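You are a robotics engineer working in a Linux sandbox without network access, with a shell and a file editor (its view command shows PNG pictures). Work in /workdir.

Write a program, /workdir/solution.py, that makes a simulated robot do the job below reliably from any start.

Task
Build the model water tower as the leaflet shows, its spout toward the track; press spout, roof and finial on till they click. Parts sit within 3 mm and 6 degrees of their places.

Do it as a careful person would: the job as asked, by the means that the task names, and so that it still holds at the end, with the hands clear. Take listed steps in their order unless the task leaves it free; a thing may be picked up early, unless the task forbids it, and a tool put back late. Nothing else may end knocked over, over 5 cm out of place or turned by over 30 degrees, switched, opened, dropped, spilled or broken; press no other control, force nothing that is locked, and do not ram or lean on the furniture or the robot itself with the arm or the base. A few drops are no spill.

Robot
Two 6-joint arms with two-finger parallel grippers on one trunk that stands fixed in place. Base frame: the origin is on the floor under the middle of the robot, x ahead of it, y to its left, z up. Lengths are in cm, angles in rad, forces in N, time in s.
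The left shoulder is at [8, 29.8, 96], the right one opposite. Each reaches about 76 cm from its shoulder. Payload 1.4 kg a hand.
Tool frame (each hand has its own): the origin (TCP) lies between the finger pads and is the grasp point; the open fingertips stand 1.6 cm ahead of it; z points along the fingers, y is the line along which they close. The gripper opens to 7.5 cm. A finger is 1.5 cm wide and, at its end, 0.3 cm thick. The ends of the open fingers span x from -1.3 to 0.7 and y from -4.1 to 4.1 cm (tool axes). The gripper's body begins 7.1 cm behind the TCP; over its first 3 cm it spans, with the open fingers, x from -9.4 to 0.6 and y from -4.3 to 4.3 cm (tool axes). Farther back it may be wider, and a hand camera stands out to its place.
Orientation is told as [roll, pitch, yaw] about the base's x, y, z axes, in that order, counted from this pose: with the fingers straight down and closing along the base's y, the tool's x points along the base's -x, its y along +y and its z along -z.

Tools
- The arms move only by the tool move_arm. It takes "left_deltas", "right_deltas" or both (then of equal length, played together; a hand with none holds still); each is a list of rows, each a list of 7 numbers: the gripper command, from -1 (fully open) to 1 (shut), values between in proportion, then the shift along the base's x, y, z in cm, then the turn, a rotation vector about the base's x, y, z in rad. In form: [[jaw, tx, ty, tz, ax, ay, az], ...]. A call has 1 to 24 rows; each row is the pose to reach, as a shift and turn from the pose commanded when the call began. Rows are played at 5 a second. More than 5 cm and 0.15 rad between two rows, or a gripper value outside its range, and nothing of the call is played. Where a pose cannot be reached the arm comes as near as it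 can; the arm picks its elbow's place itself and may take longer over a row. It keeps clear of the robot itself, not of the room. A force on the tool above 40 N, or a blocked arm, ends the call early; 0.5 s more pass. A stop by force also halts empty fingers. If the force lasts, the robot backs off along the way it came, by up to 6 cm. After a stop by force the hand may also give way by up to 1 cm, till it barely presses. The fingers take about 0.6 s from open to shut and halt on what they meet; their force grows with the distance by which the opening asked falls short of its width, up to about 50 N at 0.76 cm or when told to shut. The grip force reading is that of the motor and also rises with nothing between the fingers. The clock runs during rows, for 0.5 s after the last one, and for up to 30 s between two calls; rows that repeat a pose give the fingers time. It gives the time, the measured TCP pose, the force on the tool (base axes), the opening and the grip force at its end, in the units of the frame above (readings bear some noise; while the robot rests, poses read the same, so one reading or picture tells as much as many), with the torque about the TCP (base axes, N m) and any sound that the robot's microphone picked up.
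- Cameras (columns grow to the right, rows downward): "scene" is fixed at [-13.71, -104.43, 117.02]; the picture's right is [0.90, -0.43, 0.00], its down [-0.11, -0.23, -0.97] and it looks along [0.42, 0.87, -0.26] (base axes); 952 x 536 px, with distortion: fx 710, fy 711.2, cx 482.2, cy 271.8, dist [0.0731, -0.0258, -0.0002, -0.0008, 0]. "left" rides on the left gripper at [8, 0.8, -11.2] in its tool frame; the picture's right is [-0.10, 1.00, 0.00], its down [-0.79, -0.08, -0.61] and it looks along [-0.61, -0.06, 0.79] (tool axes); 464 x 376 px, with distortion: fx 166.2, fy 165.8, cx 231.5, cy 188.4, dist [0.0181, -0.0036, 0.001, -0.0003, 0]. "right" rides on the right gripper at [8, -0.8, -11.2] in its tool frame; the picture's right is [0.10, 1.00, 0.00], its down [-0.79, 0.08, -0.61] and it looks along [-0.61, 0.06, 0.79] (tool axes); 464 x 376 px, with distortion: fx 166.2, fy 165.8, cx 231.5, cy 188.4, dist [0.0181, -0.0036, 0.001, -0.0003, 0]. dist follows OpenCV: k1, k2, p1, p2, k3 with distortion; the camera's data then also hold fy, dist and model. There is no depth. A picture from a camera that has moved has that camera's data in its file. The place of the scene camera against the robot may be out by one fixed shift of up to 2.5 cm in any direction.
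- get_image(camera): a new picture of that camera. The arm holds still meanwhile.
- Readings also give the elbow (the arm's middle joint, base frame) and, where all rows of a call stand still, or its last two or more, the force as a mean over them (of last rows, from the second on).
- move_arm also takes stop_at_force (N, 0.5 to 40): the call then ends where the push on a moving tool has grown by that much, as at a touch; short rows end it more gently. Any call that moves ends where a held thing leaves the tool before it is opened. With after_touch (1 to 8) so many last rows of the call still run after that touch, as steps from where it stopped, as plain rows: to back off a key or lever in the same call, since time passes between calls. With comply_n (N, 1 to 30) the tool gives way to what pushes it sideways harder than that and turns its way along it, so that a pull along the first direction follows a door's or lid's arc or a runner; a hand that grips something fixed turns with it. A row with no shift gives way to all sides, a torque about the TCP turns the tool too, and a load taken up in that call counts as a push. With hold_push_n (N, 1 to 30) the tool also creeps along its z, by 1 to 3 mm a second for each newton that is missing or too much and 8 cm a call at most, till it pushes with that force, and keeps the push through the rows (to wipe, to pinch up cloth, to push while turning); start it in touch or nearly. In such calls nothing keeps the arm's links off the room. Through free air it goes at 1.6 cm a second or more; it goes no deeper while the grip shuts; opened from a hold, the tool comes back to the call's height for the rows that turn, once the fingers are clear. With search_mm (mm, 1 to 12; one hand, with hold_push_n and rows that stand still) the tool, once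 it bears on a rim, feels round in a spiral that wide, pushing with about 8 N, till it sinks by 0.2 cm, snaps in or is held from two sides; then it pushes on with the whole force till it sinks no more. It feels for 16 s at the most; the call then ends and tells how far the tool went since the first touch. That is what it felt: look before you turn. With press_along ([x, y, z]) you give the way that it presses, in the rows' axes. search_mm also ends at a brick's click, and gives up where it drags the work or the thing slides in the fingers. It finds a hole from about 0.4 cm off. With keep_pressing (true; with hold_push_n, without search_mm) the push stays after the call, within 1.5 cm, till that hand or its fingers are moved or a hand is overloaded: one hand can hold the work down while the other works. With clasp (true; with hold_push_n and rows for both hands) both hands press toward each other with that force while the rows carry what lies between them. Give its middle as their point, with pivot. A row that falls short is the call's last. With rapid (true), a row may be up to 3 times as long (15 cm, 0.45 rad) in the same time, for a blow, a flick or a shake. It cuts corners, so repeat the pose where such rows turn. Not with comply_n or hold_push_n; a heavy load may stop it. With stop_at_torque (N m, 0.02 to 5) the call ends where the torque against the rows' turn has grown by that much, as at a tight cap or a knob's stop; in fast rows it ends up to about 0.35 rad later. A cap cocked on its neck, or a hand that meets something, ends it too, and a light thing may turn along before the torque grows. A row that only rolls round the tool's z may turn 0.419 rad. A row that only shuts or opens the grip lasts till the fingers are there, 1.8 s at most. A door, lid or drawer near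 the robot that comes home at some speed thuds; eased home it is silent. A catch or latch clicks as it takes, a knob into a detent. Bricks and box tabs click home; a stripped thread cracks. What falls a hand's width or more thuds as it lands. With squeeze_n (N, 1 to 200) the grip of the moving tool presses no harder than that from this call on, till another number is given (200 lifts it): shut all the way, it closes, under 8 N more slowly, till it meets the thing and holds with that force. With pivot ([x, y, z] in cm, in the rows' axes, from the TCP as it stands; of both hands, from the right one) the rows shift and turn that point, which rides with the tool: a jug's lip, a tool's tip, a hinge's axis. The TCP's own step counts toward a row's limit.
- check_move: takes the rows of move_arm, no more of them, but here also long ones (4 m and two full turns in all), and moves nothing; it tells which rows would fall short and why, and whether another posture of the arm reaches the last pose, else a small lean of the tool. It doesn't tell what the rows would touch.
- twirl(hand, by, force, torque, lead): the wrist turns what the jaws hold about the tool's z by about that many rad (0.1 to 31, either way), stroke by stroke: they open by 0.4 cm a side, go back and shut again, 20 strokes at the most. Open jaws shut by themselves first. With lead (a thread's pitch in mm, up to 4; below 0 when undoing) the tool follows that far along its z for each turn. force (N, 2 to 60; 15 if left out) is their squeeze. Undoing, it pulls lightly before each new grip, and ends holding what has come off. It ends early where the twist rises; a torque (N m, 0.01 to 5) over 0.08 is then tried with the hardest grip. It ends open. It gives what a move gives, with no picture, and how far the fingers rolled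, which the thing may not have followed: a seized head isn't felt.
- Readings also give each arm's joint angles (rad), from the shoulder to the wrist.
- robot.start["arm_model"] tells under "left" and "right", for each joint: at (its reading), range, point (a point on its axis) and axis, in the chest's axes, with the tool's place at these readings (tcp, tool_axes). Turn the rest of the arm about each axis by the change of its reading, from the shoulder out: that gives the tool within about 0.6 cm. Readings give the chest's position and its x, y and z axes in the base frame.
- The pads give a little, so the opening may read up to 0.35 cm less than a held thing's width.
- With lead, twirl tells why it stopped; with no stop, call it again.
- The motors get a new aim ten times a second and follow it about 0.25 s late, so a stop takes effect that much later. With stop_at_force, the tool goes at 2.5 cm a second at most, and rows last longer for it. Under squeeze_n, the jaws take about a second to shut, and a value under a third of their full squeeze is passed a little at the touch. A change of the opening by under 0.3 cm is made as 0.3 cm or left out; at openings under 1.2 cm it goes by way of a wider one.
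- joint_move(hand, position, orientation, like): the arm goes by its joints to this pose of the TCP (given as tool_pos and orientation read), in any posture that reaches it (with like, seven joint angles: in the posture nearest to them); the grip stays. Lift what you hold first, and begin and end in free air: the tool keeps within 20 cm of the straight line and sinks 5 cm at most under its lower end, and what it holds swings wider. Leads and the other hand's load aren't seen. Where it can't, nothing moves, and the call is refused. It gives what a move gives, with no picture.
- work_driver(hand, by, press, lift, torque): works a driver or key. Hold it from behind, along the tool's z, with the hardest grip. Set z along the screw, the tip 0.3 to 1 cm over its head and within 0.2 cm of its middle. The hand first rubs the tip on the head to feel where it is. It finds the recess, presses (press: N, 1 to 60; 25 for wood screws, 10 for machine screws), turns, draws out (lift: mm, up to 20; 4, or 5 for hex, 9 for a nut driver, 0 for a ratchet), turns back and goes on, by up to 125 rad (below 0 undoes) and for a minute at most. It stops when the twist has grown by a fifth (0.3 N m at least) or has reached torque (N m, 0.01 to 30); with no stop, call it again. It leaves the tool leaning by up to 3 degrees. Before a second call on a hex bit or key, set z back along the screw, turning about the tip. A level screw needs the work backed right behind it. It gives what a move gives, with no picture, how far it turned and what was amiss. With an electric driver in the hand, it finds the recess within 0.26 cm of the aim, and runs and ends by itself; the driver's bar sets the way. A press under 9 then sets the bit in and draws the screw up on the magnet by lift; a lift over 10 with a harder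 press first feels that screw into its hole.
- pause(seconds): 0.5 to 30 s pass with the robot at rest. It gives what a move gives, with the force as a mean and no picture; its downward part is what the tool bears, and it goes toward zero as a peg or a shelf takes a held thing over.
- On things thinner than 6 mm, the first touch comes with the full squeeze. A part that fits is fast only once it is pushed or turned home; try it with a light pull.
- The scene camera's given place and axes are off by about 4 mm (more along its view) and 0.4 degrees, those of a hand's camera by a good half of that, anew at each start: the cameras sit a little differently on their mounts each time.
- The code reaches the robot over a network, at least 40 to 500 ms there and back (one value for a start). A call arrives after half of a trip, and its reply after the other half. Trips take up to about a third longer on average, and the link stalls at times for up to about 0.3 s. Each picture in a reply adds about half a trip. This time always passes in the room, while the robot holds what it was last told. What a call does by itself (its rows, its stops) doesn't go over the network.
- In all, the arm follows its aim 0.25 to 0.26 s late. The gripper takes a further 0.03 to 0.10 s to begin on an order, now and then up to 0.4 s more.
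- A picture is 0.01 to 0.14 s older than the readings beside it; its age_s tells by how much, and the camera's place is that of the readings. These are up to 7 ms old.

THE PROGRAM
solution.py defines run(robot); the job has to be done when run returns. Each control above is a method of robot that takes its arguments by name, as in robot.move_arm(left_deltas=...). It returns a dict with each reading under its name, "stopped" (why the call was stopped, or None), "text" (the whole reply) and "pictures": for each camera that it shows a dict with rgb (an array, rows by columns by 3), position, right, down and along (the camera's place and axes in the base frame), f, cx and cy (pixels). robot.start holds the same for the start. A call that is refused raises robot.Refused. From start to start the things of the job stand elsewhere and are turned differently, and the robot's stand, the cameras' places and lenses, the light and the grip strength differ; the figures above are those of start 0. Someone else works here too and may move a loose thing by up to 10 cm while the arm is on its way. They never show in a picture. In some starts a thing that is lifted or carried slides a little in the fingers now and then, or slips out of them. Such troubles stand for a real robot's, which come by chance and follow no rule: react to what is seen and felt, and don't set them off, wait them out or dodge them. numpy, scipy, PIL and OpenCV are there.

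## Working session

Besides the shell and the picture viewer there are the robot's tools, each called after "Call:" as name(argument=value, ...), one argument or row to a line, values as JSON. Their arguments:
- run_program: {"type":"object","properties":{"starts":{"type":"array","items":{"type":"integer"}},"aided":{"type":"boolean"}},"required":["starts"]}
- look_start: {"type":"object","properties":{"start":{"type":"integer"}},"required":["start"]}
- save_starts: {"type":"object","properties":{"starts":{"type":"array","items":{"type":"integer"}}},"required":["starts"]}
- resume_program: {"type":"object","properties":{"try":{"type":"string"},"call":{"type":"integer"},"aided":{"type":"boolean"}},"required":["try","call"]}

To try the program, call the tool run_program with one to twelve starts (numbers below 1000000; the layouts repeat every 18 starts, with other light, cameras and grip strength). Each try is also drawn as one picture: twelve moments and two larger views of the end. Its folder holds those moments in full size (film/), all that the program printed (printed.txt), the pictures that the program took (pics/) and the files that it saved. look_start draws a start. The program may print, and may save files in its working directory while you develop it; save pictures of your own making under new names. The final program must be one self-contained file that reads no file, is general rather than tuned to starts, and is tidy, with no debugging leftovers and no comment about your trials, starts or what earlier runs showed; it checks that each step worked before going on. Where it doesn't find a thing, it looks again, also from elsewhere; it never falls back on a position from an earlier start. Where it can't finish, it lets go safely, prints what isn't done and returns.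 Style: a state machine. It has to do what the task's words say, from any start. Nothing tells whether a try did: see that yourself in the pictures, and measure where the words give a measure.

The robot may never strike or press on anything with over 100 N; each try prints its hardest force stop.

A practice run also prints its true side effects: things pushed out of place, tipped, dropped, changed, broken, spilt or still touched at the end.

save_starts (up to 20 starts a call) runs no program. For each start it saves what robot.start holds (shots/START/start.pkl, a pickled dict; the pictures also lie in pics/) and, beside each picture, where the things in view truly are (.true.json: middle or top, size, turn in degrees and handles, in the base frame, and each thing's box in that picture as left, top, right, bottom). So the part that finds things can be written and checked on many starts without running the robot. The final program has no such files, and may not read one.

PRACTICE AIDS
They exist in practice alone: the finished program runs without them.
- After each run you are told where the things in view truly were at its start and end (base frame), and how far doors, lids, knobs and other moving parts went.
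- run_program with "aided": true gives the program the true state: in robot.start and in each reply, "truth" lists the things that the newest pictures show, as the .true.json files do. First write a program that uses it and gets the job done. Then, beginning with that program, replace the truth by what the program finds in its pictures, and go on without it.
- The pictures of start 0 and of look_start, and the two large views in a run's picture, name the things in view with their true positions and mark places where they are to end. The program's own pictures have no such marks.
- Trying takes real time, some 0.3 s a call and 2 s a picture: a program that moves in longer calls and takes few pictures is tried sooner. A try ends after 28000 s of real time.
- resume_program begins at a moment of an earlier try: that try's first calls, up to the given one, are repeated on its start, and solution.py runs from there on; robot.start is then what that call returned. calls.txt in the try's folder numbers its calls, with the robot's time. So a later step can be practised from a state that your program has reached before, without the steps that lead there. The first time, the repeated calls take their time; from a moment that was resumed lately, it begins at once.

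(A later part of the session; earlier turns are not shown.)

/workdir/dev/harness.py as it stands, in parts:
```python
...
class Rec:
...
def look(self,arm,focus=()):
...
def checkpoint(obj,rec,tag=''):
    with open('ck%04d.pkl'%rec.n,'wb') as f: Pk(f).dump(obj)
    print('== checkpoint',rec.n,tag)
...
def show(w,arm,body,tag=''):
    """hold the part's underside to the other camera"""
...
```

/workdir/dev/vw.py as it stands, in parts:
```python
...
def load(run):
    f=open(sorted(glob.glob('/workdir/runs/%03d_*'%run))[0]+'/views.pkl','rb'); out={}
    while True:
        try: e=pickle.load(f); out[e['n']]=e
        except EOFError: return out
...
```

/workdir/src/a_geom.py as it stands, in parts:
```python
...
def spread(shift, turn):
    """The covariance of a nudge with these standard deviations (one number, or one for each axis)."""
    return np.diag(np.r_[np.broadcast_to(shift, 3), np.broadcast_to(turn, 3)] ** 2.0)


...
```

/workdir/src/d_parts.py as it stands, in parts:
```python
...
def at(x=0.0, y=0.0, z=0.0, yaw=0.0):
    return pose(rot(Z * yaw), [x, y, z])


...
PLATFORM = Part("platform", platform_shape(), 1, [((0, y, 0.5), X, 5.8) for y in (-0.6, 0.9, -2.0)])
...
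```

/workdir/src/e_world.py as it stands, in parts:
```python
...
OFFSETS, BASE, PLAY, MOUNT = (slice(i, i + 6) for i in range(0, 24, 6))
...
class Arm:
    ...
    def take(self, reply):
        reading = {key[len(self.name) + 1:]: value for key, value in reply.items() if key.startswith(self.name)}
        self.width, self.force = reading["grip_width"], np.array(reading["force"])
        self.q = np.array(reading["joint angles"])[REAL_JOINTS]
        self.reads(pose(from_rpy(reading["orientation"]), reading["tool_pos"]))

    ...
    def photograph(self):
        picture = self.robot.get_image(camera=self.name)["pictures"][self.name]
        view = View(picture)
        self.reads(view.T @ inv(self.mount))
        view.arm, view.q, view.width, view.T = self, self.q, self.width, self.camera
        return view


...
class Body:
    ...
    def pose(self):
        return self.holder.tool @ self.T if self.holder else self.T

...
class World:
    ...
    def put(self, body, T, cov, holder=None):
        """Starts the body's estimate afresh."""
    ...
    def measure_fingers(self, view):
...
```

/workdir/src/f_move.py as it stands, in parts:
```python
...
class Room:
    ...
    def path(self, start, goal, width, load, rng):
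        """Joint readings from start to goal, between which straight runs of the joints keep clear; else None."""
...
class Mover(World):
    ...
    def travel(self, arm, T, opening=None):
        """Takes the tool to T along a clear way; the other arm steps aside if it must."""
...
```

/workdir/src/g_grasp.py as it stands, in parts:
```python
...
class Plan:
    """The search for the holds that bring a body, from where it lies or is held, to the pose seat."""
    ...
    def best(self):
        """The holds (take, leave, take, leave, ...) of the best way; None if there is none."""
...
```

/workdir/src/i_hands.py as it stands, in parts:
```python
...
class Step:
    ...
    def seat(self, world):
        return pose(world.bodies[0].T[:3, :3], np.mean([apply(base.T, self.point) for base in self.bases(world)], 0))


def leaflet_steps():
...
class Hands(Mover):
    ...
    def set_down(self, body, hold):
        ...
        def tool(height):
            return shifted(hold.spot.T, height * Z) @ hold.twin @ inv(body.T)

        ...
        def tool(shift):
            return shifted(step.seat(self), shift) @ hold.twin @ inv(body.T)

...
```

```bash
cd /workdir && cat src/i_hands.py src/k_job.py dev/harness.py dev/mock.py dev/t19.py dev/t15.py dev/ov.py dev/vw.py; cat runs/007_start4/solution.py; cat tt.py
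```

```text
from g_grasp import *

# ----------------------------------------------------------------------------
# The leaflet's steps
# ----------------------------------------------------------------------------


class Step:
    """One part goes onto others: its origin comes to lie at point (in their frames), turned as the footing is.

    mouth is how deep the joint is, lean the side from which the part comes, click whether it is pressed on.
    """

    def __init__(self, part, onto, point, mouth, lean=0.0, click=False):
        self.part, self.onto, self.point, self.mouth, self.click = part, onto, np.array(point, float), mouth, click
        self.entry = lean * Y + (mouth + 1.7) * Z
        self.body = None

    def bases(self, world):
        return [body for body in world.bodies if body.part is self.onto]

    def seat(self, world):
        return pose(world.bodies[0].T[:3, :3], np.mean([apply(base.T, self.point) for base in self.bases(world)], 0))


def leaflet_steps():
    return [Step(CASING, FOOTING, (0, 0, -0.8), 0.8),
            Step(BENT, FOOTING, (0, -2.1, -0.8), 0.8, lean=-1.2),
            Step(BENT, FOOTING, (0, 2.1, -0.8), 0.8, lean=1.2),
            Step(PLATFORM, BENT, (0, 0, 6.93), 0.62),
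            Step(SPOUT, PLATFORM, (0, -3.9, 0.78), 0.87, click=True),
            Step(TANK, PLATFORM, (0, 0, 0.78), 0.72, lean=0.6),
            Step(ROOF, TANK, (0, 0, 4.26), 0.7, click=True),
            Step(FINIAL, ROOF, (0, 0, 3.04), 0.46, click=True),
            Step(LADDER, FOOTING, (0, 3.7, -0.8), 0.8, lean=2.0)]


# ----------------------------------------------------------------------------
# Taking a part, setting it down, and fitting it
# ----------------------------------------------------------------------------
def backed(T, distance):
    return shifted(T, -distance * T[:3, 2])


class Hands(Mover):
    def settle(self, arm, command, lead_in=()):
        """Comes down to the command from a little above and from one side,
        which takes up the joints' play always the same way."""
        above = shifted(command, 0.25 * Z)
        aside = arm.kin.forward(arm.kin.inverse(above) + [0.007, 0, 0, 0, 0, 0])
        start = lead_in[-1] if lead_in else arm.sent
        rows = list(lead_in) + eased(lambda s: between(start, aside, s), 0.8)
        self.send(arm, rows + [aside, above, shifted(command, 0.1 * Z), command, command])

    def watch(self, arm, bodies, point):
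        """Brings the other arm's camera to where it sees the bodies near point from another side."""
        other = self.other(arm)
        T = self.viewpoint(other, bodies, point, [point - arm.camera[:3, 3]])
        if T is not None:
            self.travel(other, T, OPEN)

    def look_both(self, arm, bodies):
        """Pictures by both hands; tells for each body whether either showed it."""
        fits = [self.look(viewer, bodies) for viewer in (self.other(arm), arm)]
        return {body: any(found[body].good for found in fits) for body in bodies}

    def take(self, body, hold):
        arm = hold.arm

        def grasp():
            return body.pose @ hold.twin @ hold.grip

        self.travel(arm, backed(grasp(), STAND_OFF), hold.opening)
        if not self.look(arm, [body])[body].good:
            raise Trouble("the %s is not where it was" % body.name)
        self.straight(arm, backed(grasp(), 1.5))
        self.look(arm, [body])
        for _ in range(3):
            start, goal = arm.sent, nudged(arm.sent, gap(arm.tool, grasp()))
            self.send(arm, eased(lambda s: between(start, goal, s), 0.6) + [goal])
            self.look(arm, [body])
            print("  grasp error", gap(arm.tool, grasp()))  #DBG
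            if norm(gap(arm.tool, grasp())[:3]) < 0.12:
                break
        held = inv(arm.tool) @ body.pose
        closing = (hold.twin @ hold.grip)[:3, 1]
        centred = pose(turn_onto(held[:3, :3] @ closing, Y)) @ held
        centred[1, 3] -= apply(centred @ hold.twin, hold.grip[:3, 3])[1]
        self.set_jaws(arm, 0, squeeze_n=15)
        print("  shut", arm.width, hold.width, arm.force)  #DBG
        self.set_jaws(arm, 0, squeeze_n=200)
        print("  shut", arm.width, hold.width, arm.force)  #DBG
        self.put(body, centred, spread([0.12, 0.05, 0.12], [0.02, 0.04, 0.02]), arm)
        start = arm.sent
        self.send(arm, eased(lambda s: shifted(start, s * hold.spot.entry), 0.5))
        self.look(arm, [body])

    def release(self, body, opening):
        arm = body.holder
        self.let_go(body)
        self.set_jaws(arm, opening)
        self.loosen(body, spread(0.08, 0.03))
        start = arm.sent
        self.send(arm, eased(lambda s: backed(start, s * STAND_OFF), 0.7))

    def set_down(self, body, hold):
        arm = hold.arm

        def tool(height):
            return shifted(hold.spot.T, height * Z) @ hold.twin @ inv(body.T)

        self.travel(arm, tool(2.5))
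        self.look(arm, [body])
        self.straight(arm, tool(0.6))
        self.look(arm, [body])
        self.settle(arm, nudged(arm.sent, gap(arm.tool, tool(0.25))))
        for _ in range(8):
            self.send(arm, [shifted(arm.sent, -0.12 * Z)] * 2)
            print("  lowering", gap(arm.sent, arm.read)[:3], arm.force, gap(tool(0), arm.tool))  #DBG
            if arm.read[2, 3] - arm.sent[2, 3] > 0.13:
                break
        self.release(body, hold.opening)
        self.look(arm, [body])

    def fit(self, body, hold, step):
        arm, bases, footing = hold.arm, step.bases(self), self.bodies[0]

        def tool(shift):
            return shifted(step.seat(self), shift) @ hold.twin @ inv(body.T)

        def height():
            return body.pose[2, 3] - step.seat(self)[2, 3]

        self.travel(arm, tool(hold.spot.entry))
        self.watch(arm, bases + [body], step.seat(self)[:3, 3] + step.mouth * Z)
        self.look_both(arm, bases + [body])
        self.straight(arm, tool((step.mouth + 0.9) * Z))
        self.look_both(arm, bases + [body])
        self.settle(arm, nudged(arm.sent, gap(arm.tool, tool((step.mouth + 0.45) * Z))))
        self.look_both(arm, bases + [body])
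        hover, gain, lead_in = arm.sent, 1.0, []
        lack = gap(arm.tool, tool((step.mouth + 0.25) * Z))
        for attempt in range(20):
            hover = nudged(hover, gain * lack)
            self.settle(arm, hover, lead_in)
            self.look_both(arm, bases + [body])
            lack, gain, lead_in = gap(arm.tool, tool((step.mouth + 0.25) * Z)), 0.6, []
            miss = norm((body.pose - step.seat(self))[:2, 3])
            print("  hover", attempt, gap(np.eye(4), inv(step.seat(self)) @ body.pose @ inv(hold.twin)))  #DBG
            if miss > 0.09:
                continue
            free, level = height() - step.mouth, arm.read[2, 3]
            for over in (0.15, 0.4, 0.7):
                command = shifted(hover, -(free + over) * Z)
                self.send(arm, [between(arm.sent, command, 0.5), command])
                sunk = level - free - arm.read[2, 3]
                print("     over", over, "sunk %.2f" % sunk, arm.force)  #DBG
                if sunk > 0.3:
                    break
            self.loosen(body, spread(0.02, 0.006))
            self.loosen(footing, SLID / 100)
            if sunk > 0.3:
                break
            lead_in = [shifted(arm.sent, 0.7 * Z)]
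        else:
            raise Trouble("the %s does not go in" % body.name)
        for over in (0.3, 0.55, 0.8, 1.05, 1.3)[:5 if step.click else 1]:
            command = shifted(hover, -(free + step.mouth + over) * Z)
            reply = self.send(arm, [between(arm.sent, command, 0.5), command])
            print("     home", over, "sunk %.2f" % (level - free - arm.read[2, 3]), arm.force)  #DBG
            if "click" in reply["text"]:
                break
        self.loosen(body, spread(0.03, 0.01))
        self.look_both(arm, bases + [body])
        print("  pressed", gap(np.eye(4), inv(step.seat(self)) @ body.pose @ inv(hold.twin)))  #DBG
        self.send(arm, [shifted(arm.sent, (arm.read[2, 3] - arm.sent[2, 3]) * Z)] * 2)
        self.release(body, hold.opening)
        self.look_both(arm, bases + [body])
        print("  released", gap(np.eye(4), inv(step.seat(self)) @ body.pose @ inv(hold.twin)))  #DBG
        body.base, step.body = bases[0], body
from i_hands import *
"""dev harness: logging, overlays, checkpoints"""
import sys,pickle,os,time,glob; sys.path.insert(0,'/workdir/src')
from k_job import *
import e_world
np.set_printoptions(precision=3,suppress=True,linewidth=200)
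class Rec:
    def __init__(s,r,n=0): s._r=r; s.start=r.start; s.n=n
    def __getstate__(s): return dict(n=s.n)
    def __getattr__(s,name):
        if name.startswith('_'): raise AttributeError(name)
        f=getattr(s._r,name)
        def g(**kw):
            r=f(**kw); s.n+=1; s.last=r
            t=r.get('text','')
            for line in t.split('\n'):
                if any(w in line.lower() for w in ('sound','click','thud','heard')) or (r.get('stopped') and ':' not in line[:25]): print('   #%d TEXT'%s.n,line)
            return r
        return g
SHOTS=[]
_look=World.look
def overlay(view,fits,bodies,px=330):
    pts=np.vstack([apply(b.pose,b.shape.vertices) for b in bodies[-1:]]); uv=view.project(pts)
    m=(uv.max(0)+uv.min(0))/2; h=int(min(150,(uv.max(0)-uv.min(0)).max()*.6+14)); sc=px/(2*h)
    M=np.array([[-sc,0,px/2+sc*m[0]],[0,-sc,px/2+sc*m[1]]])
    im=cv2.warpAffine(view.rgb.astype(np.uint8),M,(px,px),flags=cv2.INTER_CUBIC); raw=im.copy()
    for b,f in fits.items():
        if not hasattr(f,'edges'): continue
        for uv,t in zip(view.project(apply(f.T,f.edges.local))@M[:,:2].T+M[:,2],f.trust): cv2.circle(im,tuple(int(v) for v in np.rint(uv*16)),14,(0,255,0) if t>0.5 else (255,255,0) if t>.2 else (255,0,255),-1,cv2.LINE_AA,4)
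    return im,raw
def look(self,arm,focus=()):
    keep=[]; ph=arm.photograph
    arm.photograph=lambda: keep.append(ph()) or keep[-1]
    fits=_look(self,arm,focus); del arm.photograph
    n=arm.robot.n; v=keep[0]; v.T=arm.camera
    print('   #%d look %s'%(n,arm.name[0]),' '.join('%s[%s m%.2f n%.0f s%.0f]'%(b.name,'ok' if f.good else 'BAD',f.match,f.count,getattr(f,'surprise',0)) for b,f in fits.items()))
    if fits:
        im,raw=overlay(v,fits,list(fits)); cv2.putText(im,'%d%s'%(n,arm.name[0]),(4,18),0,0.6,(255,255,0),2)
        os.makedirs('o',exist_ok=True); cv2.imwrite('o/%04d.jpg'%n,np.hstack([im,raw])[...,::-1],[1,92])
    with open('views.pkl','ab') as f: pickle.dump(dict(n=n,hand=arm.name,rgb=v.rgb.astype(np.uint8),lens=(v.focal,v.middle,v.dist),T=v.T,tools=[(a.tool,a.width) for a in self.arms],q=arm.q,poses=[b.pose for b in self.bodies],held=[b.holder and b.holder.name for b in self.bodies],focus=[self.bodies.index(b) for b in focus]),f)
    return fits
World.look=look
import d_parts
PARTS={p.name:p for p in vars(d_parts).values() if isinstance(p,Part)}
class Pk(pickle.Pickler):
    def persistent_id(s,o):
        if isinstance(o,Part): return ('p',o.name)
        if isinstance(o,Shape):
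            for p in PARTS.values():
                if p.shape is o: return ('s',p.name)
class Up(pickle.Unpickler):
    def persistent_load(s,i): return PARTS[i[1]] if i[0]=='p' else PARTS[i[1]].shape
def checkpoint(obj,rec,tag=''):
    with open('ck%04d.pkl'%rec.n,'wb') as f: Pk(f).dump(obj)
    print('== checkpoint',rec.n,tag)
def restore(path,robot):
    w=Up(open(path,'rb')).load(); world=w if isinstance(w,World) else w[0]
    rec=world.arms[0].robot; rec._r=robot; rec.start=robot.start
    return w
def show(w,arm,body,tag=''):
    """hold the part's underside to the other camera"""
    other=w.other(arm); rng=np.random.default_rng(0); best=None
    w.park(other)
    for _ in range(4000):
        down=unit(np.array([0.3,-arm.side,0])+rng.normal(size=3)*.4)
        P=pose(rot(down*rng.uniform(0,7))@turn_onto(-Z,down),np.array([40,0,92])+rng.normal(size=3)*[3,5,2]); T=P@inv(body.T)
        q=arm.joints(T,.1)
        if q is None or Room(w,arm).clearance(q,arm.width,w.load_of(arm))<2.5: continue
        room=Room(w,other,partner=False).add_arm(arm,q,arm.width); room.things.append((body.shape,P)); found=[]
        for _ in range(300):
            ray=unit(-down+rng.normal(size=3)*.3); V=pose(rot(ray*rng.uniform(0,7))@turn_onto(unit([0,-.3,1]),ray),P[:3,3]-ray*14.5)@inv(other.mount)
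            qq=other.joints(V,.06)
            if qq is not None and room.clearance(qq,OPEN)>1.0 and all(angle(ray,r)>.35 for r,_ in found): found.append((ray,V))
            if len(found)==3: break
        if len(found)==3: break
    w.travel(arm,T); ims=[]
    for ray,V in found:
        w.travel(other,V,OPEN); v=other.photograph(); m=v.project(body.pose[:3,3]); h=max(25,body.shape.radius*13); sc=200/h
        ims.append(cv2.warpAffine(v.rgb.astype(np.uint8),np.array([[-sc,0,200+sc*m[0]],[0,-sc,200+sc*m[1]]]),(400,400),flags=cv2.INTER_CUBIC))
        w.look(other,[body])
    cv2.imwrite('under_%s%s.png'%(body.name[:5],tag),np.hstack(ims)[...,::-1]); w.park(other)
"""kinematic stand-in for planning tests"""
import sys,pickle,json,time; sys.path.insert(0,'/workdir/src')
from g_grasp import *
np.set_printoptions(precision=2,suppress=True,linewidth=200)
TRUE={'water tower footing':'footing','trestle parts rack':'trestle rack','tank parts rack':'tank rack','frost casing':'frost casing','trestle bent':'bent','tank platform':'platform','water tank':'tank','tank roof':'roof','roof finial':'finial','water spout':'spout','tower ladder':'ladder','water tower leaflet':'leaflet'}
class Mock:
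    def __init__(s,n): s.start=pickle.load(open(f'/workdir/shots/{n}/start.pkl','rb'))
def truths(n):
    th={}
    for c in ['scene','left','right']:
        for t in json.load(open(f'/workdir/shots/{n}/pics/000_{c}.true.json'))['things']: th[(t['name'],tuple(t['centre']))]=t
    return list(th.values())
def fill(w,things,rng):
    for t in things:
        b=next(b for b in w.bodies if b.name==TRUE[t['name']] and b.T is None)
        R=rot(Z*np.radians(t['yaw']))
        if t['tilt']>45:
            if b.part is SPOUT: R=rot(Z*rng.uniform(0,7))@rot(Y*np.pi/2*rng.choice([-1,1]))
            else: R=rot(Z*rng.uniform(0,7))@rot(X*np.pi/2)
        c=np.array(t['centre'])
        if b.part is LEAFLET: c=c+R@[0,-1,0]
        if 0<t['tilt']<45:
            best=None
            for a in np.arange(0,6.28,.3):
                T=pose(rot(np.radians(t['tilt'])*np.array([np.cos(a),np.sin(a),0]))@R); T[:3,3]=c-T[:3,:3]@b.shape.centre
                rack=[x for x in things if x['name']=='tank parts rack'][0]; TR=at(*rack['centre'][:2],72,np.radians(rack['yaw']))
                p=apply(T,b.part.skin); d=np.minimum(TANK_RACK.shape.distance(TR,p),p[:,2]-72).min()
                if best is None or d>best[0]: best=(d,T)
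            R=best[1][:3,:3]
        w.put(b,pose(R,c-R@b.shape.centre),spread(.1,.01))
    if w.bodies[3].T is None:
        f=w.bodies[0].centre; w.put(w.bodies[3],at(max(f[0]+12,62),f[1],72,-np.pi/2),spread(.1,.01))
    w.wall=w.bodies[2].T[1,3]+31
def why(room,q,width,load=None):
    arm=room.arm; joints,axes,T=arm.chain(q); links=link_spheres(joints,axes,T,arm.kin.wrist_in_tool)
    hand=apply(T,HAND_POINTS+np.outer(HAND_SIDES*width/2,Y)); pts=np.vstack([hand,links[3:]]); rad=np.r_[HAND_RADII,LINK_RADII[3:]]
    r=[('table',(pts[:,2]-rad).min()-72),('wall',room.wall-(pts[:,1]+rad).max()),('self',(cdist(hand[::3],links[:10])-LINK_RADII[:10]).min()+1)]
    for i,(s,P) in enumerate(room.things):
        d=s.distance(P,pts)-rad; r.append(('%d%s@%s'%(i,np.round(s.high-s.low,1),np.round(apply(inv(T),pts[d.argmin()]),1)),d.min()))
    return [(n,round(float(d),2)) for n,d in sorted(r,key=lambda x:x[1])[:2]]
from mock import *
from k_job import *
for p in (CASING,BENT,PLATFORM,SPOUT,TANK,ROOF,FINIAL,LADDER):
    print(p.name,len(grips_of(p)),[(T[2,:3].round(2).tolist(),round(np.degrees(m))) for T,m in p.rests])
for n in map(int,sys.argv[1:]):
    w=Hands(Mock(n)); fill(w,truths(n),np.random.default_rng(n)); out=[]
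    for st in leaflet_steps():
        b=next(b for b in w.bodies if b.part is st.part and b.base is None); t=time.process_time()
        S=st.seat(w); p=Plan(w,b,S,S[:3,:3]@st.entry); h=p.best()
        out.append('%s:%s %.1f %.1fs'%(b.name[-6:],'NONE' if h is None else ''.join(x.arm.name[0] for x in h[::2]),p.cost,time.process_time()-t))
        w.put(b,S,spread(.1,.01)); b.base=w.bodies[0]
    print(n,' | '.join(out),flush=True)
from mock import *
from k_job import *
n=int(sys.argv[1]); k=int(sys.argv[2])
w=Hands(Mock(n)); fill(w,truths(n),np.random.default_rng(n))
for i,st in enumerate(leaflet_steps()):
    b=next(b for b in w.bodies if b.part is st.part and b.base is None); S=st.seat(w)
    if i==k: break
    if b.T is not None: w.put(b,S,spread(.1,.01)); b.base=w.bodies[0]
p=Plan(w,b,S,S[:3,:3]@st.entry); print(p.places())
ds=lambda i: '%.1f/%d/%.1f'%(p.widths[i],np.degrees(np.arctan2(p.grips[i][2,0],-p.grips[i][2,2])),p.costs[i])
for sp in (p.source,p.target):
    print('cheap',np.isfinite(sp.cost).sum((1,2))); ch=list(map(tuple,np.argwhere(np.isfinite(sp.cost))))
    for i in ch: sp.verify(i)
    print('exact',np.isfinite(sp.cost).sum((1,2)))
    for a in (0,1): print(a,*[ds(i) for i in np.flatnonzero(np.isfinite(sp.cost[a]).any(1))][:60])
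    for i in ch[::len(ch)//14+1]: print('   ',np.array(i),ds(i[1]),why(p.rooms[i[0]],w.arms[i[0]].joints(sp.tools[i[1:]]),p.widths[i[1]]+1))
import sys,glob,cv2,numpy as np
d=sorted(glob.glob('/workdir/runs/%03d_*'%int(sys.argv[1])))[0]; a,b=int(sys.argv[2]),int(sys.argv[3]); raw=len(sys.argv)>4
ims=[cv2.imread(f) for f in sorted(glob.glob(d+'/o/*.jpg')) if a<=int(f[-8:-4])<=b]
if not raw: ims=[i[:,:i.shape[1]//2] for i in ims]
c=3 if raw else 6
while len(ims)%c: ims.append(ims[0]*0)
cv2.imwrite('/workdir/m.png',np.vstack([np.hstack(ims[i:i+c]) for i in range(0,len(ims),c)]))
"""load logged views"""
import sys,pickle,glob; sys.path.insert(0,'/workdir/dev')
from harness import *
def load(run):
    f=open(sorted(glob.glob('/workdir/runs/%03d_*'%run))[0]+'/views.pkl','rb'); out={}
    while True:
        try: e=pickle.load(f); out[e['n']]=e
        except EOFError: return out
def mk(e):
    fo,mi,di=e['lens']; T=e['T']
    v=View(dict(rgb=e['rgb'],f=fo[0],fy=fo[1],cx=mi[0]+.45,cy=mi[1]+.45,dist=di,right=T[:3,0],down=T[:3,1],along=T[:3,2],position=T[:3,3])); return v
def face(v,T,xs,zs,y=0,res=40):
    """the picture as seen in the plane y of frame T"""
    g=np.stack(np.meshgrid(np.arange(*xs,1/res),[y],np.arange(zs[1],zs[0],-1/res),indexing='ij'),-1)[:,0].transpose(1,0,2)
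    return cv2.remap(v.rgb,v.project(apply(T,g)).astype(np.float32),None,cv2.INTER_CUBIC).clip(0,255).astype(np.uint8)
import sys; sys.path.insert(0,'/workdir/dev')
from harness import *
def run(robot):
    rec=Rec(robot); w=Hands(rec); L,R=w.arms
    lay=pickle.load(open('/workdir/dev/lay4.pkl','rb'))
    for b,k in zip(w.bodies,['f','a','t',None,'c','b1','b2','p','s','k','o','n','l']):
        if k: w.put(b,lay[k],spread([.2,.2,.03],[.002,.002,.01]) if k in 'fat' else spread(.15,.03))
    F=w.bodies[0]
    w.put(w.bodies[3],at(59.4,-7.9,72,np.radians(-86)),spread(.1,.01))
    for a in w.arms:
        print(w.measure_fingers(a.photograph()),a.error[MOUNT])
    for a in w.arms:
        for az,dy in ((0,0),(0.5,6),(-0.5,-6)):
            w.travel(a,pose(rot(Z*az)@HAND_DOWN,[36,(12 if a is L else -26)+dy,91]))
            w.look(a,w.bodies[7:12] if a is L else w.bodies[4:7]+w.bodies[12:],BUMPED)
            print(a.error[:12])
    checkpoint(w,rec)
    b=w.bodies[4]
    rooms=[Room(w,a,[b],False) for a in w.arms]
    r,c=cheapest_route(Spot(w,b,b.T,(0,0,2.5),rooms),[],Spot(w,b,F.T@at(z=-.8),(0,0,2.5),rooms),1)
    arm=r[0].arm
    w.take(b,r[0])
    tool=lambda h: F.pose@at(z=h)@r[1].twin@inv(r[0].twin)@inv(b.T)
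    w.travel(arm,tool(2.0))
    w.watch(arm,b,F,F.pose[:3,3]+Z*.5)
    w.look_both(arm,[b],SLIPPED)
    checkpoint((w,r),rec)
    for h in (0.8,0.4,0.4,0.4,0.4):
        w.adjust(arm,tool(h),Z*0.4); w.look_both(arm,[b],SLIPPED)
        print('err',gap(arm.tool,tool(h)),'part',gap(F.pose@at(z=h)@r[1].twin@inv(r[0].twin),b.pose),np.sqrt(np.diag(w.doubt(b,F,b.pose[:3,3]))),arm.force)
    s0=arm.sent
    for d in (0.4,0.8,1.2,1.5,1.8):
        w.send(arm,[shifted(s0,-Z*(d-.2)),shifted(s0,-Z*d)]); w.loosen([b],spread(.05,.01)); w.look_both(arm,[b],SLIPPED)
        print('down',d,gap(F.pose@r[1].twin@inv(r[0].twin),b.pose),arm.force,gap(arm.sent,arm.read)[:3])
    w.send(arm,[shifted(s0,-Z*1.3)]); w.set_jaws(arm,r[1].opening); w.let_go(b); w.loosen([b],spread(.1,.03))
    w.straight(arm,backed(arm.tool,3.5)); w.look_both(arm,[b],BUMPED)
    print('end',gap(F.pose@r[1].twin@inv(r[0].twin),b.pose))
    checkpoint(w,rec)
import json,pickle,glob,sys
import numpy as np
for s in map(int,sys.argv[1:]):
    th={}
    for c in ['scene','left','right']:
        for t in json.load(open(f'shots/{s}/pics/000_{c}.true.json'))['things']:
            th[(t['name'],tuple(t['centre']))]=t
    d=pickle.load(open(f'shots/{s}/start.pkl','rb'))
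    print('---',s,d['left_tool_pos'],d['right_tool_pos'],np.round(d['pictures']['scene']['position'],1),d['chest position'], d['pictures']['left']['f'])
    for k in sorted(th):
        t=th[k]; print('   ',t['name'],t['centre'],t['size'],t['yaw'],t['tilt'],t['foot_top_z'])
```

```bash
cd /workdir && ls; ls runs; ls shots; python tt.py 4 0 1; ls shots/4/pics; python -c "
import pickle,numpy as np
np.set_printoptions(precision=2,suppress=True)
l=pickle.load(open('dev/lay4.pkl','rb'))
for k in l: print(k,l[k][:3,3],l[k][:3,2],np.degrees(np.arctan2(l[k][1,0],l[k][0,0])))"
```

```text
dev
m.png
m1.png
m2.png
m3.png
pics
runs
shots
solution.py
src
start0
tt.py
002_start4
003_start4
005_start4
006_start4
007_start4
008_start4
009_start4
010_start4
011_start4
0
1
10
11
12
13
14
15
16
17
18
19
2
22
3
34
36
4
5
6
7
8
9
--- 4 [32.58, 6.91, 94.25] [30.56, -24.99, 99.84] [ 21.9 -85.1 103.4] [-0.01, 0.01, 96.01] 166.2
    frost casing [43.3, -34.7, 76.1] [2.0, 2.0, 6.9] -96.0 0 [72.6, 79.5]
    roof finial [31.7, 24.3, 73.2] [1.3, 1.3, 2.3] 54.0 90 [72.5, 74.0]
    tank parts rack [41.2, 13.8, 72.8] [19.0, 22.0, 1.6] -98.0 0 [72.0, 73.6]
    tank platform [41.0, 25.0, 73.7] [5.8, 7.7, 1.7] -25.0 13 [72.0, 75.4]
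    tank roof [30.8, 4.9, 74.2] [5.9, 5.9, 3.5] 4.0 13 [71.7, 76.7]
    tower ladder [42.8, -38.4, 79.2] [2.0, 0.8, 12.8] -88.0 0 [72.8, 85.6]
    trestle bent [32.4, -28.9, 76.6] [5.2, 0.8, 7.6] -88.0 0 [72.8, 80.4]
    trestle bent [42.4, -28.4, 76.6] [5.2, 0.8, 7.6] -88.0 0 [72.8, 80.4]
    trestle parts rack [37.6, -33.1, 72.8] [19.0, 22.0, 1.6] -88.0 0 [72.0, 73.6]
    water spout [47.2, 15.8, 73.2] [1.2, 4.2, 3.3] -86.0 90 [72.6, 73.8]
    water tank [49.3, 25.1, 74.8] [5.6, 5.5, 5.0] 83.0 6 [72.0, 77.6]
    water tower footing [31.5, -9.4, 73.0] [15.0, 16.0, 2.0] -167.0 0 [72.0, 74.0]
    water tower leaflet [69.0, -7.2, 85.3] [42.0, 19.3, 26.5] -86.0 0 [72.0, 98.5]
--- 0 [36.1, 26.51, 96.46] [29.08, -41.45, 96.52] [ -13.7 -104.4  117. ] [-0.0, 0.01, 96.01] 166.2
    frost casing [36.3, -27.0, 73.0] [2.0, 2.0, 6.9] -117.0 90 [72.0, 74.0]
    roof finial [51.3, 37.0, 73.2] [1.3, 1.3, 2.3] 170.0 90 [72.6, 73.9]
    tank parts rack [47.5, 36.6, 72.8] [19.0, 22.0, 1.6] -84.0 0 [72.0, 73.6]
    tank platform [42.0, 38.1, 74.2] [5.8, 7.7, 1.7] -98.0 12 [72.6, 75.8]
    tank roof [37.9, 26.2, 74.3] [5.9, 5.9, 3.5] 69.0 0 [72.6, 76.1]
    tower ladder [52.5, -18.5, 79.2] [2.0, 0.8, 12.8] -90.0 0 [72.8, 85.6]
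    trestle bent [42.5, -8.5, 76.6] [5.2, 0.8, 7.6] -90.0 0 [72.8, 80.4]
    trestle bent [52.5, -8.5, 76.6] [5.2, 0.8, 7.6] -90.0 0 [72.8, 80.4]
    trestle parts rack [47.5, -13.0, 72.8] [19.0, 22.0, 1.6] -90.0 0 [72.0, 73.6]
    water spout [53.1, 29.2, 73.2] [1.2, 4.2, 3.3] -66.0 90 [72.6, 73.8]
    water tank [51.0, 43.3, 75.1] [5.6, 5.5, 5.0] -146.0 0 [72.6, 77.6]
    water tower footing [56.7, 13.3, 73.0] [15.0, 16.0, 2.0] -81.0 0 [72.0, 74.0]
--- 1 [34.57, 19.1, 94.23] [28.02, -43.3, 100.7] [-10.  -70.2 119.4] [-0.01, 0.01, 95.98] 166.2
    frost casing [41.8, -21.4, 76.1] [2.0, 2.0, 6.9] -133.0 0 [72.6, 79.5]
    roof finial [44.1, 18.6, 72.6] [1.3, 1.3, 2.3] -138.0 90 [71.9, 73.4]
    tank parts rack [52.5, 31.0, 72.8] [19.0, 22.0, 1.6] -90.0 0 [72.0, 73.6]
    tank platform [40.9, 41.6, 73.6] [5.8, 7.7, 1.7] -91.0 17 [72.0, 75.3]
    tank roof [52.2, 23.0, 74.3] [5.9, 5.9, 3.5] 123.0 0 [72.6, 76.1]
    tower ladder [52.3, -23.6, 79.2] [2.0, 0.8, 12.8] -88.0 0 [72.8, 85.6]
    trestle bent [42.1, -13.9, 76.6] [5.2, 0.8, 7.6] -88.0 0 [72.8, 80.4]
    trestle bent [52.1, -13.6, 76.6] [5.2, 0.8, 7.6] -88.0 0 [72.8, 80.4]
    trestle parts rack [47.2, -18.3, 72.8] [19.0, 22.0, 1.6] -88.0 0 [72.0, 73.6]
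    water spout [60.3, 41.3, 72.8] [1.2, 4.2, 3.3] 142.0 90 [72.0, 73.6]
    water tank [61.7, 34.2, 75.1] [5.6, 5.5, 5.0] 103.0 0 [72.6, 77.6]
    water tower footing [48.0, 6.1, 73.0] [15.0, 16.0, 2.0] 76.0 0 [72.0, 74.0]
000_left.json
000_left.png
000_left.true.json
000_right.json
000_right.png
000_right.true.json
000_scene.json
000_scene.png
000_scene.true.json
f [ 31.86 -11.14  74.  ] [0. 0. 1.] -167.46207248160502
a [ 37.59 -33.13  72.  ] [ 0. -0.  1.] -87.72873506504453
t [41.27 13.85 72.  ] [ 0. -0.  1.] -97.91557082007117
c [ 43.33 -34.73  72.61] [-0.  0.  1.] -95.9879872156382
b1 [ 32.39 -28.81  72.83] [-0.  0.  1.] -87.68187673414245
b2 [ 42.37 -28.44  72.8 ] [0.01 0.   1.  ] -87.65018230732282
l [ 42.88 -38.44  72.8 ] [0. 0. 1.] -87.50140016609441
p [41.29 25.5  72.74] [0.09 0.2  0.97] -24.722075050564964
k [49.39 24.92 72.42] [0.02 0.11 0.99] -0.004570154453270327
o [30.88  5.32 72.45] [-0.03 -0.22  0.97] -1.0700427477794179
n [32.67 23.69 73.25] [-0.81  0.58  0.01] 53.58918198763901
s [48.16 17.83 73.19] [-0.92 -0.39  0.  ] 57.31840967136801
```

View /workdir/shots/4/pics/000_scene.png

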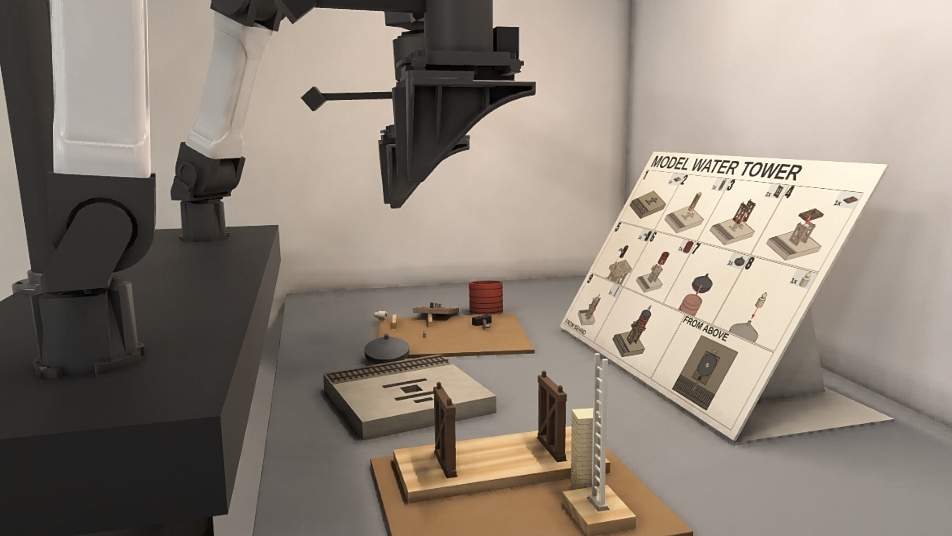

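```bash
cd /workdir && cat > dev/steps.py <<'EOF'
from harness import *
import traceback
def do_steps(w,steps,rec,upto=99,shows=()):
    for i,st in enumerate(steps[:upto]):
        if st.body: continue
        print('=====',i,st.part.name,'at call',rec.n)
        b=next(b for b in w.bodies if b.part is st.part and b.base is None); failed=[]
        for _ in range(8):
            S=st.seat(w); p=Plan(w,b,S,S[:3,:3]@st.entry,failed); h=p.best()
            print('plan',None if h is None else [(x.arm.name,np.round(x.tool[:3,3],1),np.round(x.tool[:3,2],2),x.opening) for x in h],p.cost)
            if h is None: return
            if not b.holder:
                w.take(b,h[0]); checkpoint((w,steps),rec,'held')
                if st.part in shows: show(w,b.holder,b); checkpoint((w,steps),rec,'shown')
            elif len(h)==2:
                w.fit(b,h[1],st); checkpoint((w,steps),rec,'fitted'); break
            else:
                w.set_down(b,h[1]); checkpoint((w,steps),rec,'set down')
EOF
cat > solution.py <<'EOF'
import sys; sys.path.insert(0,'/workdir/dev')
from steps import *
def run(robot):
    rec=Rec(robot); w=Hands(rec); L,R=w.arms
    lay=pickle.load(open('/workdir/dev/lay4.pkl','rb'))
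    for b,k in zip(w.bodies,['f','a','t',None,'c','b1','b2','p','s','k','o','n','l']):
        if k: w.put(b,lay[k],spread([.2,.2,.03],[.002,.002,.01]) if k in 'fat' else spread(.15,.03))
    w.put(w.bodies[3],at(59.4,-7.9,72,np.radians(-86)),spread(.1,.01))
    for a in w.arms:
        print(w.measure_fingers(a.photograph()),a.error[MOUNT])
    for a in w.arms:
        for az,dy in ((0,0),(0.5,6),(-0.5,-6)):
            w.travel(a,pose(rot(Z*az)@HAND_DOWN,[36,(12 if a is L else -26)+dy,91]))
            w.look(a,w.bodies[7:12] if a is L else w.bodies[4:7]+w.bodies[12:])
    steps=leaflet_steps()
    checkpoint((w,steps),rec)
    try: do_steps(w,steps,rec,4,(PLATFORM,))
    except Exception: traceback.print_exc(file=sys.stdout)
EOF
```

```text
(no output)
```

Call:
run_program(
  starts=[4],
  aided=true,
)

```text
start 4: the program ran to its end; ended at 263 s after 186 calls; force stops 0; side effects: none; picture: runs/012_start4/film.png
truly, at the start (base frame, cm): water tower footing middle [31.5, -9.4, 73.0], turned -167.0 degrees; frost casing middle [43.3, -34.7, 76.1], turned -96.0 degrees; trestle bent middle [32.4, -28.9, 76.6], turned -88.0 degrees; trestle bent middle [42.4, -28.4, 76.6], turned -88.0 degrees; tank platform middle [41.0, 25.0, 73.7], turned -25.0 degrees; water tank middle [49.3, 25.1, 74.8], turned 83.0 degrees; tower ladder middle [42.8, -38.4, 79.2], turned -88.0 degrees; water spout middle [47.2, 15.8, 73.2], turned -86.0 degrees; tank roof middle [30.8, 4.9, 74.2], turned 4.0 degrees; roof finial middle [31.7, 24.3, 73.2], turned 54.0 degrees; tank parts rack middle [41.2, 13.8, 72.8], turned -98.0 degrees; trestle parts rack middle [37.6, -33.1, 72.8], turned -88.0 degrees; water tower leaflet middle [69.0, -7.2,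 85.3], turned -86.0 degrees
truly, at the end (base frame, cm): water tower footing middle [31.5, -9.4, 73.0], turned -167.0 degrees; frost casing middle [31.9, -11.2, 76.7], turned -167.0 degrees; trestle bent middle [31.4, -9.2, 77.0], turned 13.0 degrees; trestle bent middle [32.3, -13.2, 77.0], turned 13.0 degrees; tank platform middle [31.7, -10.5, 81.0], turned -167.0 degrees; water tank middle [49.3, 25.1, 74.8], turned 83.0 degrees; tower ladder middle [42.8, -38.4, 79.2], turned -88.0 degrees; water spout middle [47.2, 15.8, 73.2], turned -86.0 degrees; tank roof middle [30.8, 4.9, 74.2], turned 4.0 degrees; roof finial middle [31.7, 24.3, 73.2], turned 54.0 degrees; trestle parts rack middle [37.6, -33.1, 72.8], turned -88.0 degrees; tank parts rack middle [41.2, 13.8, 72.8], turned -98.0 degrees; water tower leaflet middle [69.0, -7.2, 85.3], turned -86.0 degrees
n113 s5]
  released [ 0.035  0.16   0.065  0.021 -0.009 -0.003]
== checkpoint 126 fitted
===== 3 platform at call 126
plan [('left', array([40.4, 23.7, 74.9]), array([ 0.08,  0.17, -0.98]), np.float64(7.5)), ('left', array([31.4, -8.8, 81.8]), array([ 0.09, -0.4 , -0.91]), np.float64(7.5))] 1.4882343959323339
   #130 look l platform[ok m0.75 n134 s0]
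   #132 look l platform[ok m0.73 n140 s1]
   #134 look l platform[ok m0.72 n144 s1]
  grasp error [ 0.01  -0.113 -0.047 -0.003  0.004 -0.005]
   #136 look l platform[ok m0.72 n145 s1]
  grasp error [-0.099 -0.081  0.065 -0.003 -0.003 -0.002]
   #138 look l platform[ok m0.72 n144 s0]
  grasp error [ 0.131  0.005  0.136  0.005 -0.    -0.001]
  shut 5.74 5.8 [0.4 0.  0.5]
  shut 5.7 5.8 [1.1 0.3 0.1]
   #142 look l platform[ok m0.69 n131 s1]
== checkpoint 142 held
   #150 look r platform[ok m0.81 n112 s6]
   #155 look r platform[ok m0.76 n121 s5]
   #160 look r platform[ok m0.76 n111 s1]
== checkpoint 162 shown
plan [('left', array([38.6,  5.1, 90.8]), array([ 0.24, -0.97, -0.02]), None), ('left', array([31.4, -8.8, 81.7]), array([ 0.09, -0.39, -0.92]), np.float64(7.4))] 0.1033810668162953
   #166 look r bent[ok m0.57 n87 s3] bent[ok m0.47 n172 s1] platform[ok m0.66 n79 s3]
   #167 look l bent[BAD m0.40 n136 s2] bent[BAD m0.18 n6 s0] platform[ok m0.73 n131 s4]
   #169 look r bent[ok m0.55 n71 s1] bent[ok m0.45 n172 s0] platform[ok m0.62 n82 s1]
   #170 look l bent[ok m0.45 n123 s3] bent[BAD m0.14 n7 s0] platform[ok m0.73 n131 s5]
   #172 look r bent[ok m0.51 n61 s1] bent[ok m0.44 n166 s0] platform[ok m0.61 n84 s2]
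   #173 look l bent[ok m0.44 n115 s1] bent[BAD m0.13 n7 s0] platform[ok m0.66 n131 s5]
   #175 look r bent[ok m0.51 n62 s1] bent[ok m0.45 n168 s0] platform[ok m0.62 n83 s2]
   #176 look l bent[ok m0.44 n111 s1] bent[BAD m0.07 n7 s0] platform[ok m0.68 n131 s6]
  hover 0 [-0.022 -0.082  0.883  0.001  0.002 -0.002]
     over 0.15 sunk 0.21 [-2.6  1.9  0.3]
     over 0.4 sunk 0.38 [-0.3  0.7  0.2]
     home 0.3 sunk 0.67 [0.4 2.6 5. ]
   #180 look r bent[ok m0.47 n51 s1] bent[ok m0.44 n138 s2] platform[ok m0.65 n86 s0]
   #181 look l bent[BAD m0.41 n106 s3] bent[BAD m0.18 n5 s0] platform[ok m0.72 n130 s6]
  pressed [-0.052  0.19   0.098  0.01   0.005 -0.002]
   #185 look r bent[ok m0.51 n53 s1] bent[ok m0.45 n138 s2] platform[ok m0.64 n100 s2]
   #186 look l bent[ok m0.47 n78 s2] bent[BAD m0.00 n0 s0] platform[ok m0.80 n136 s3]
  released [-0.014 -0.005  0.077  0.003  0.    -0.003]
== checkpoint 186 fitted
```

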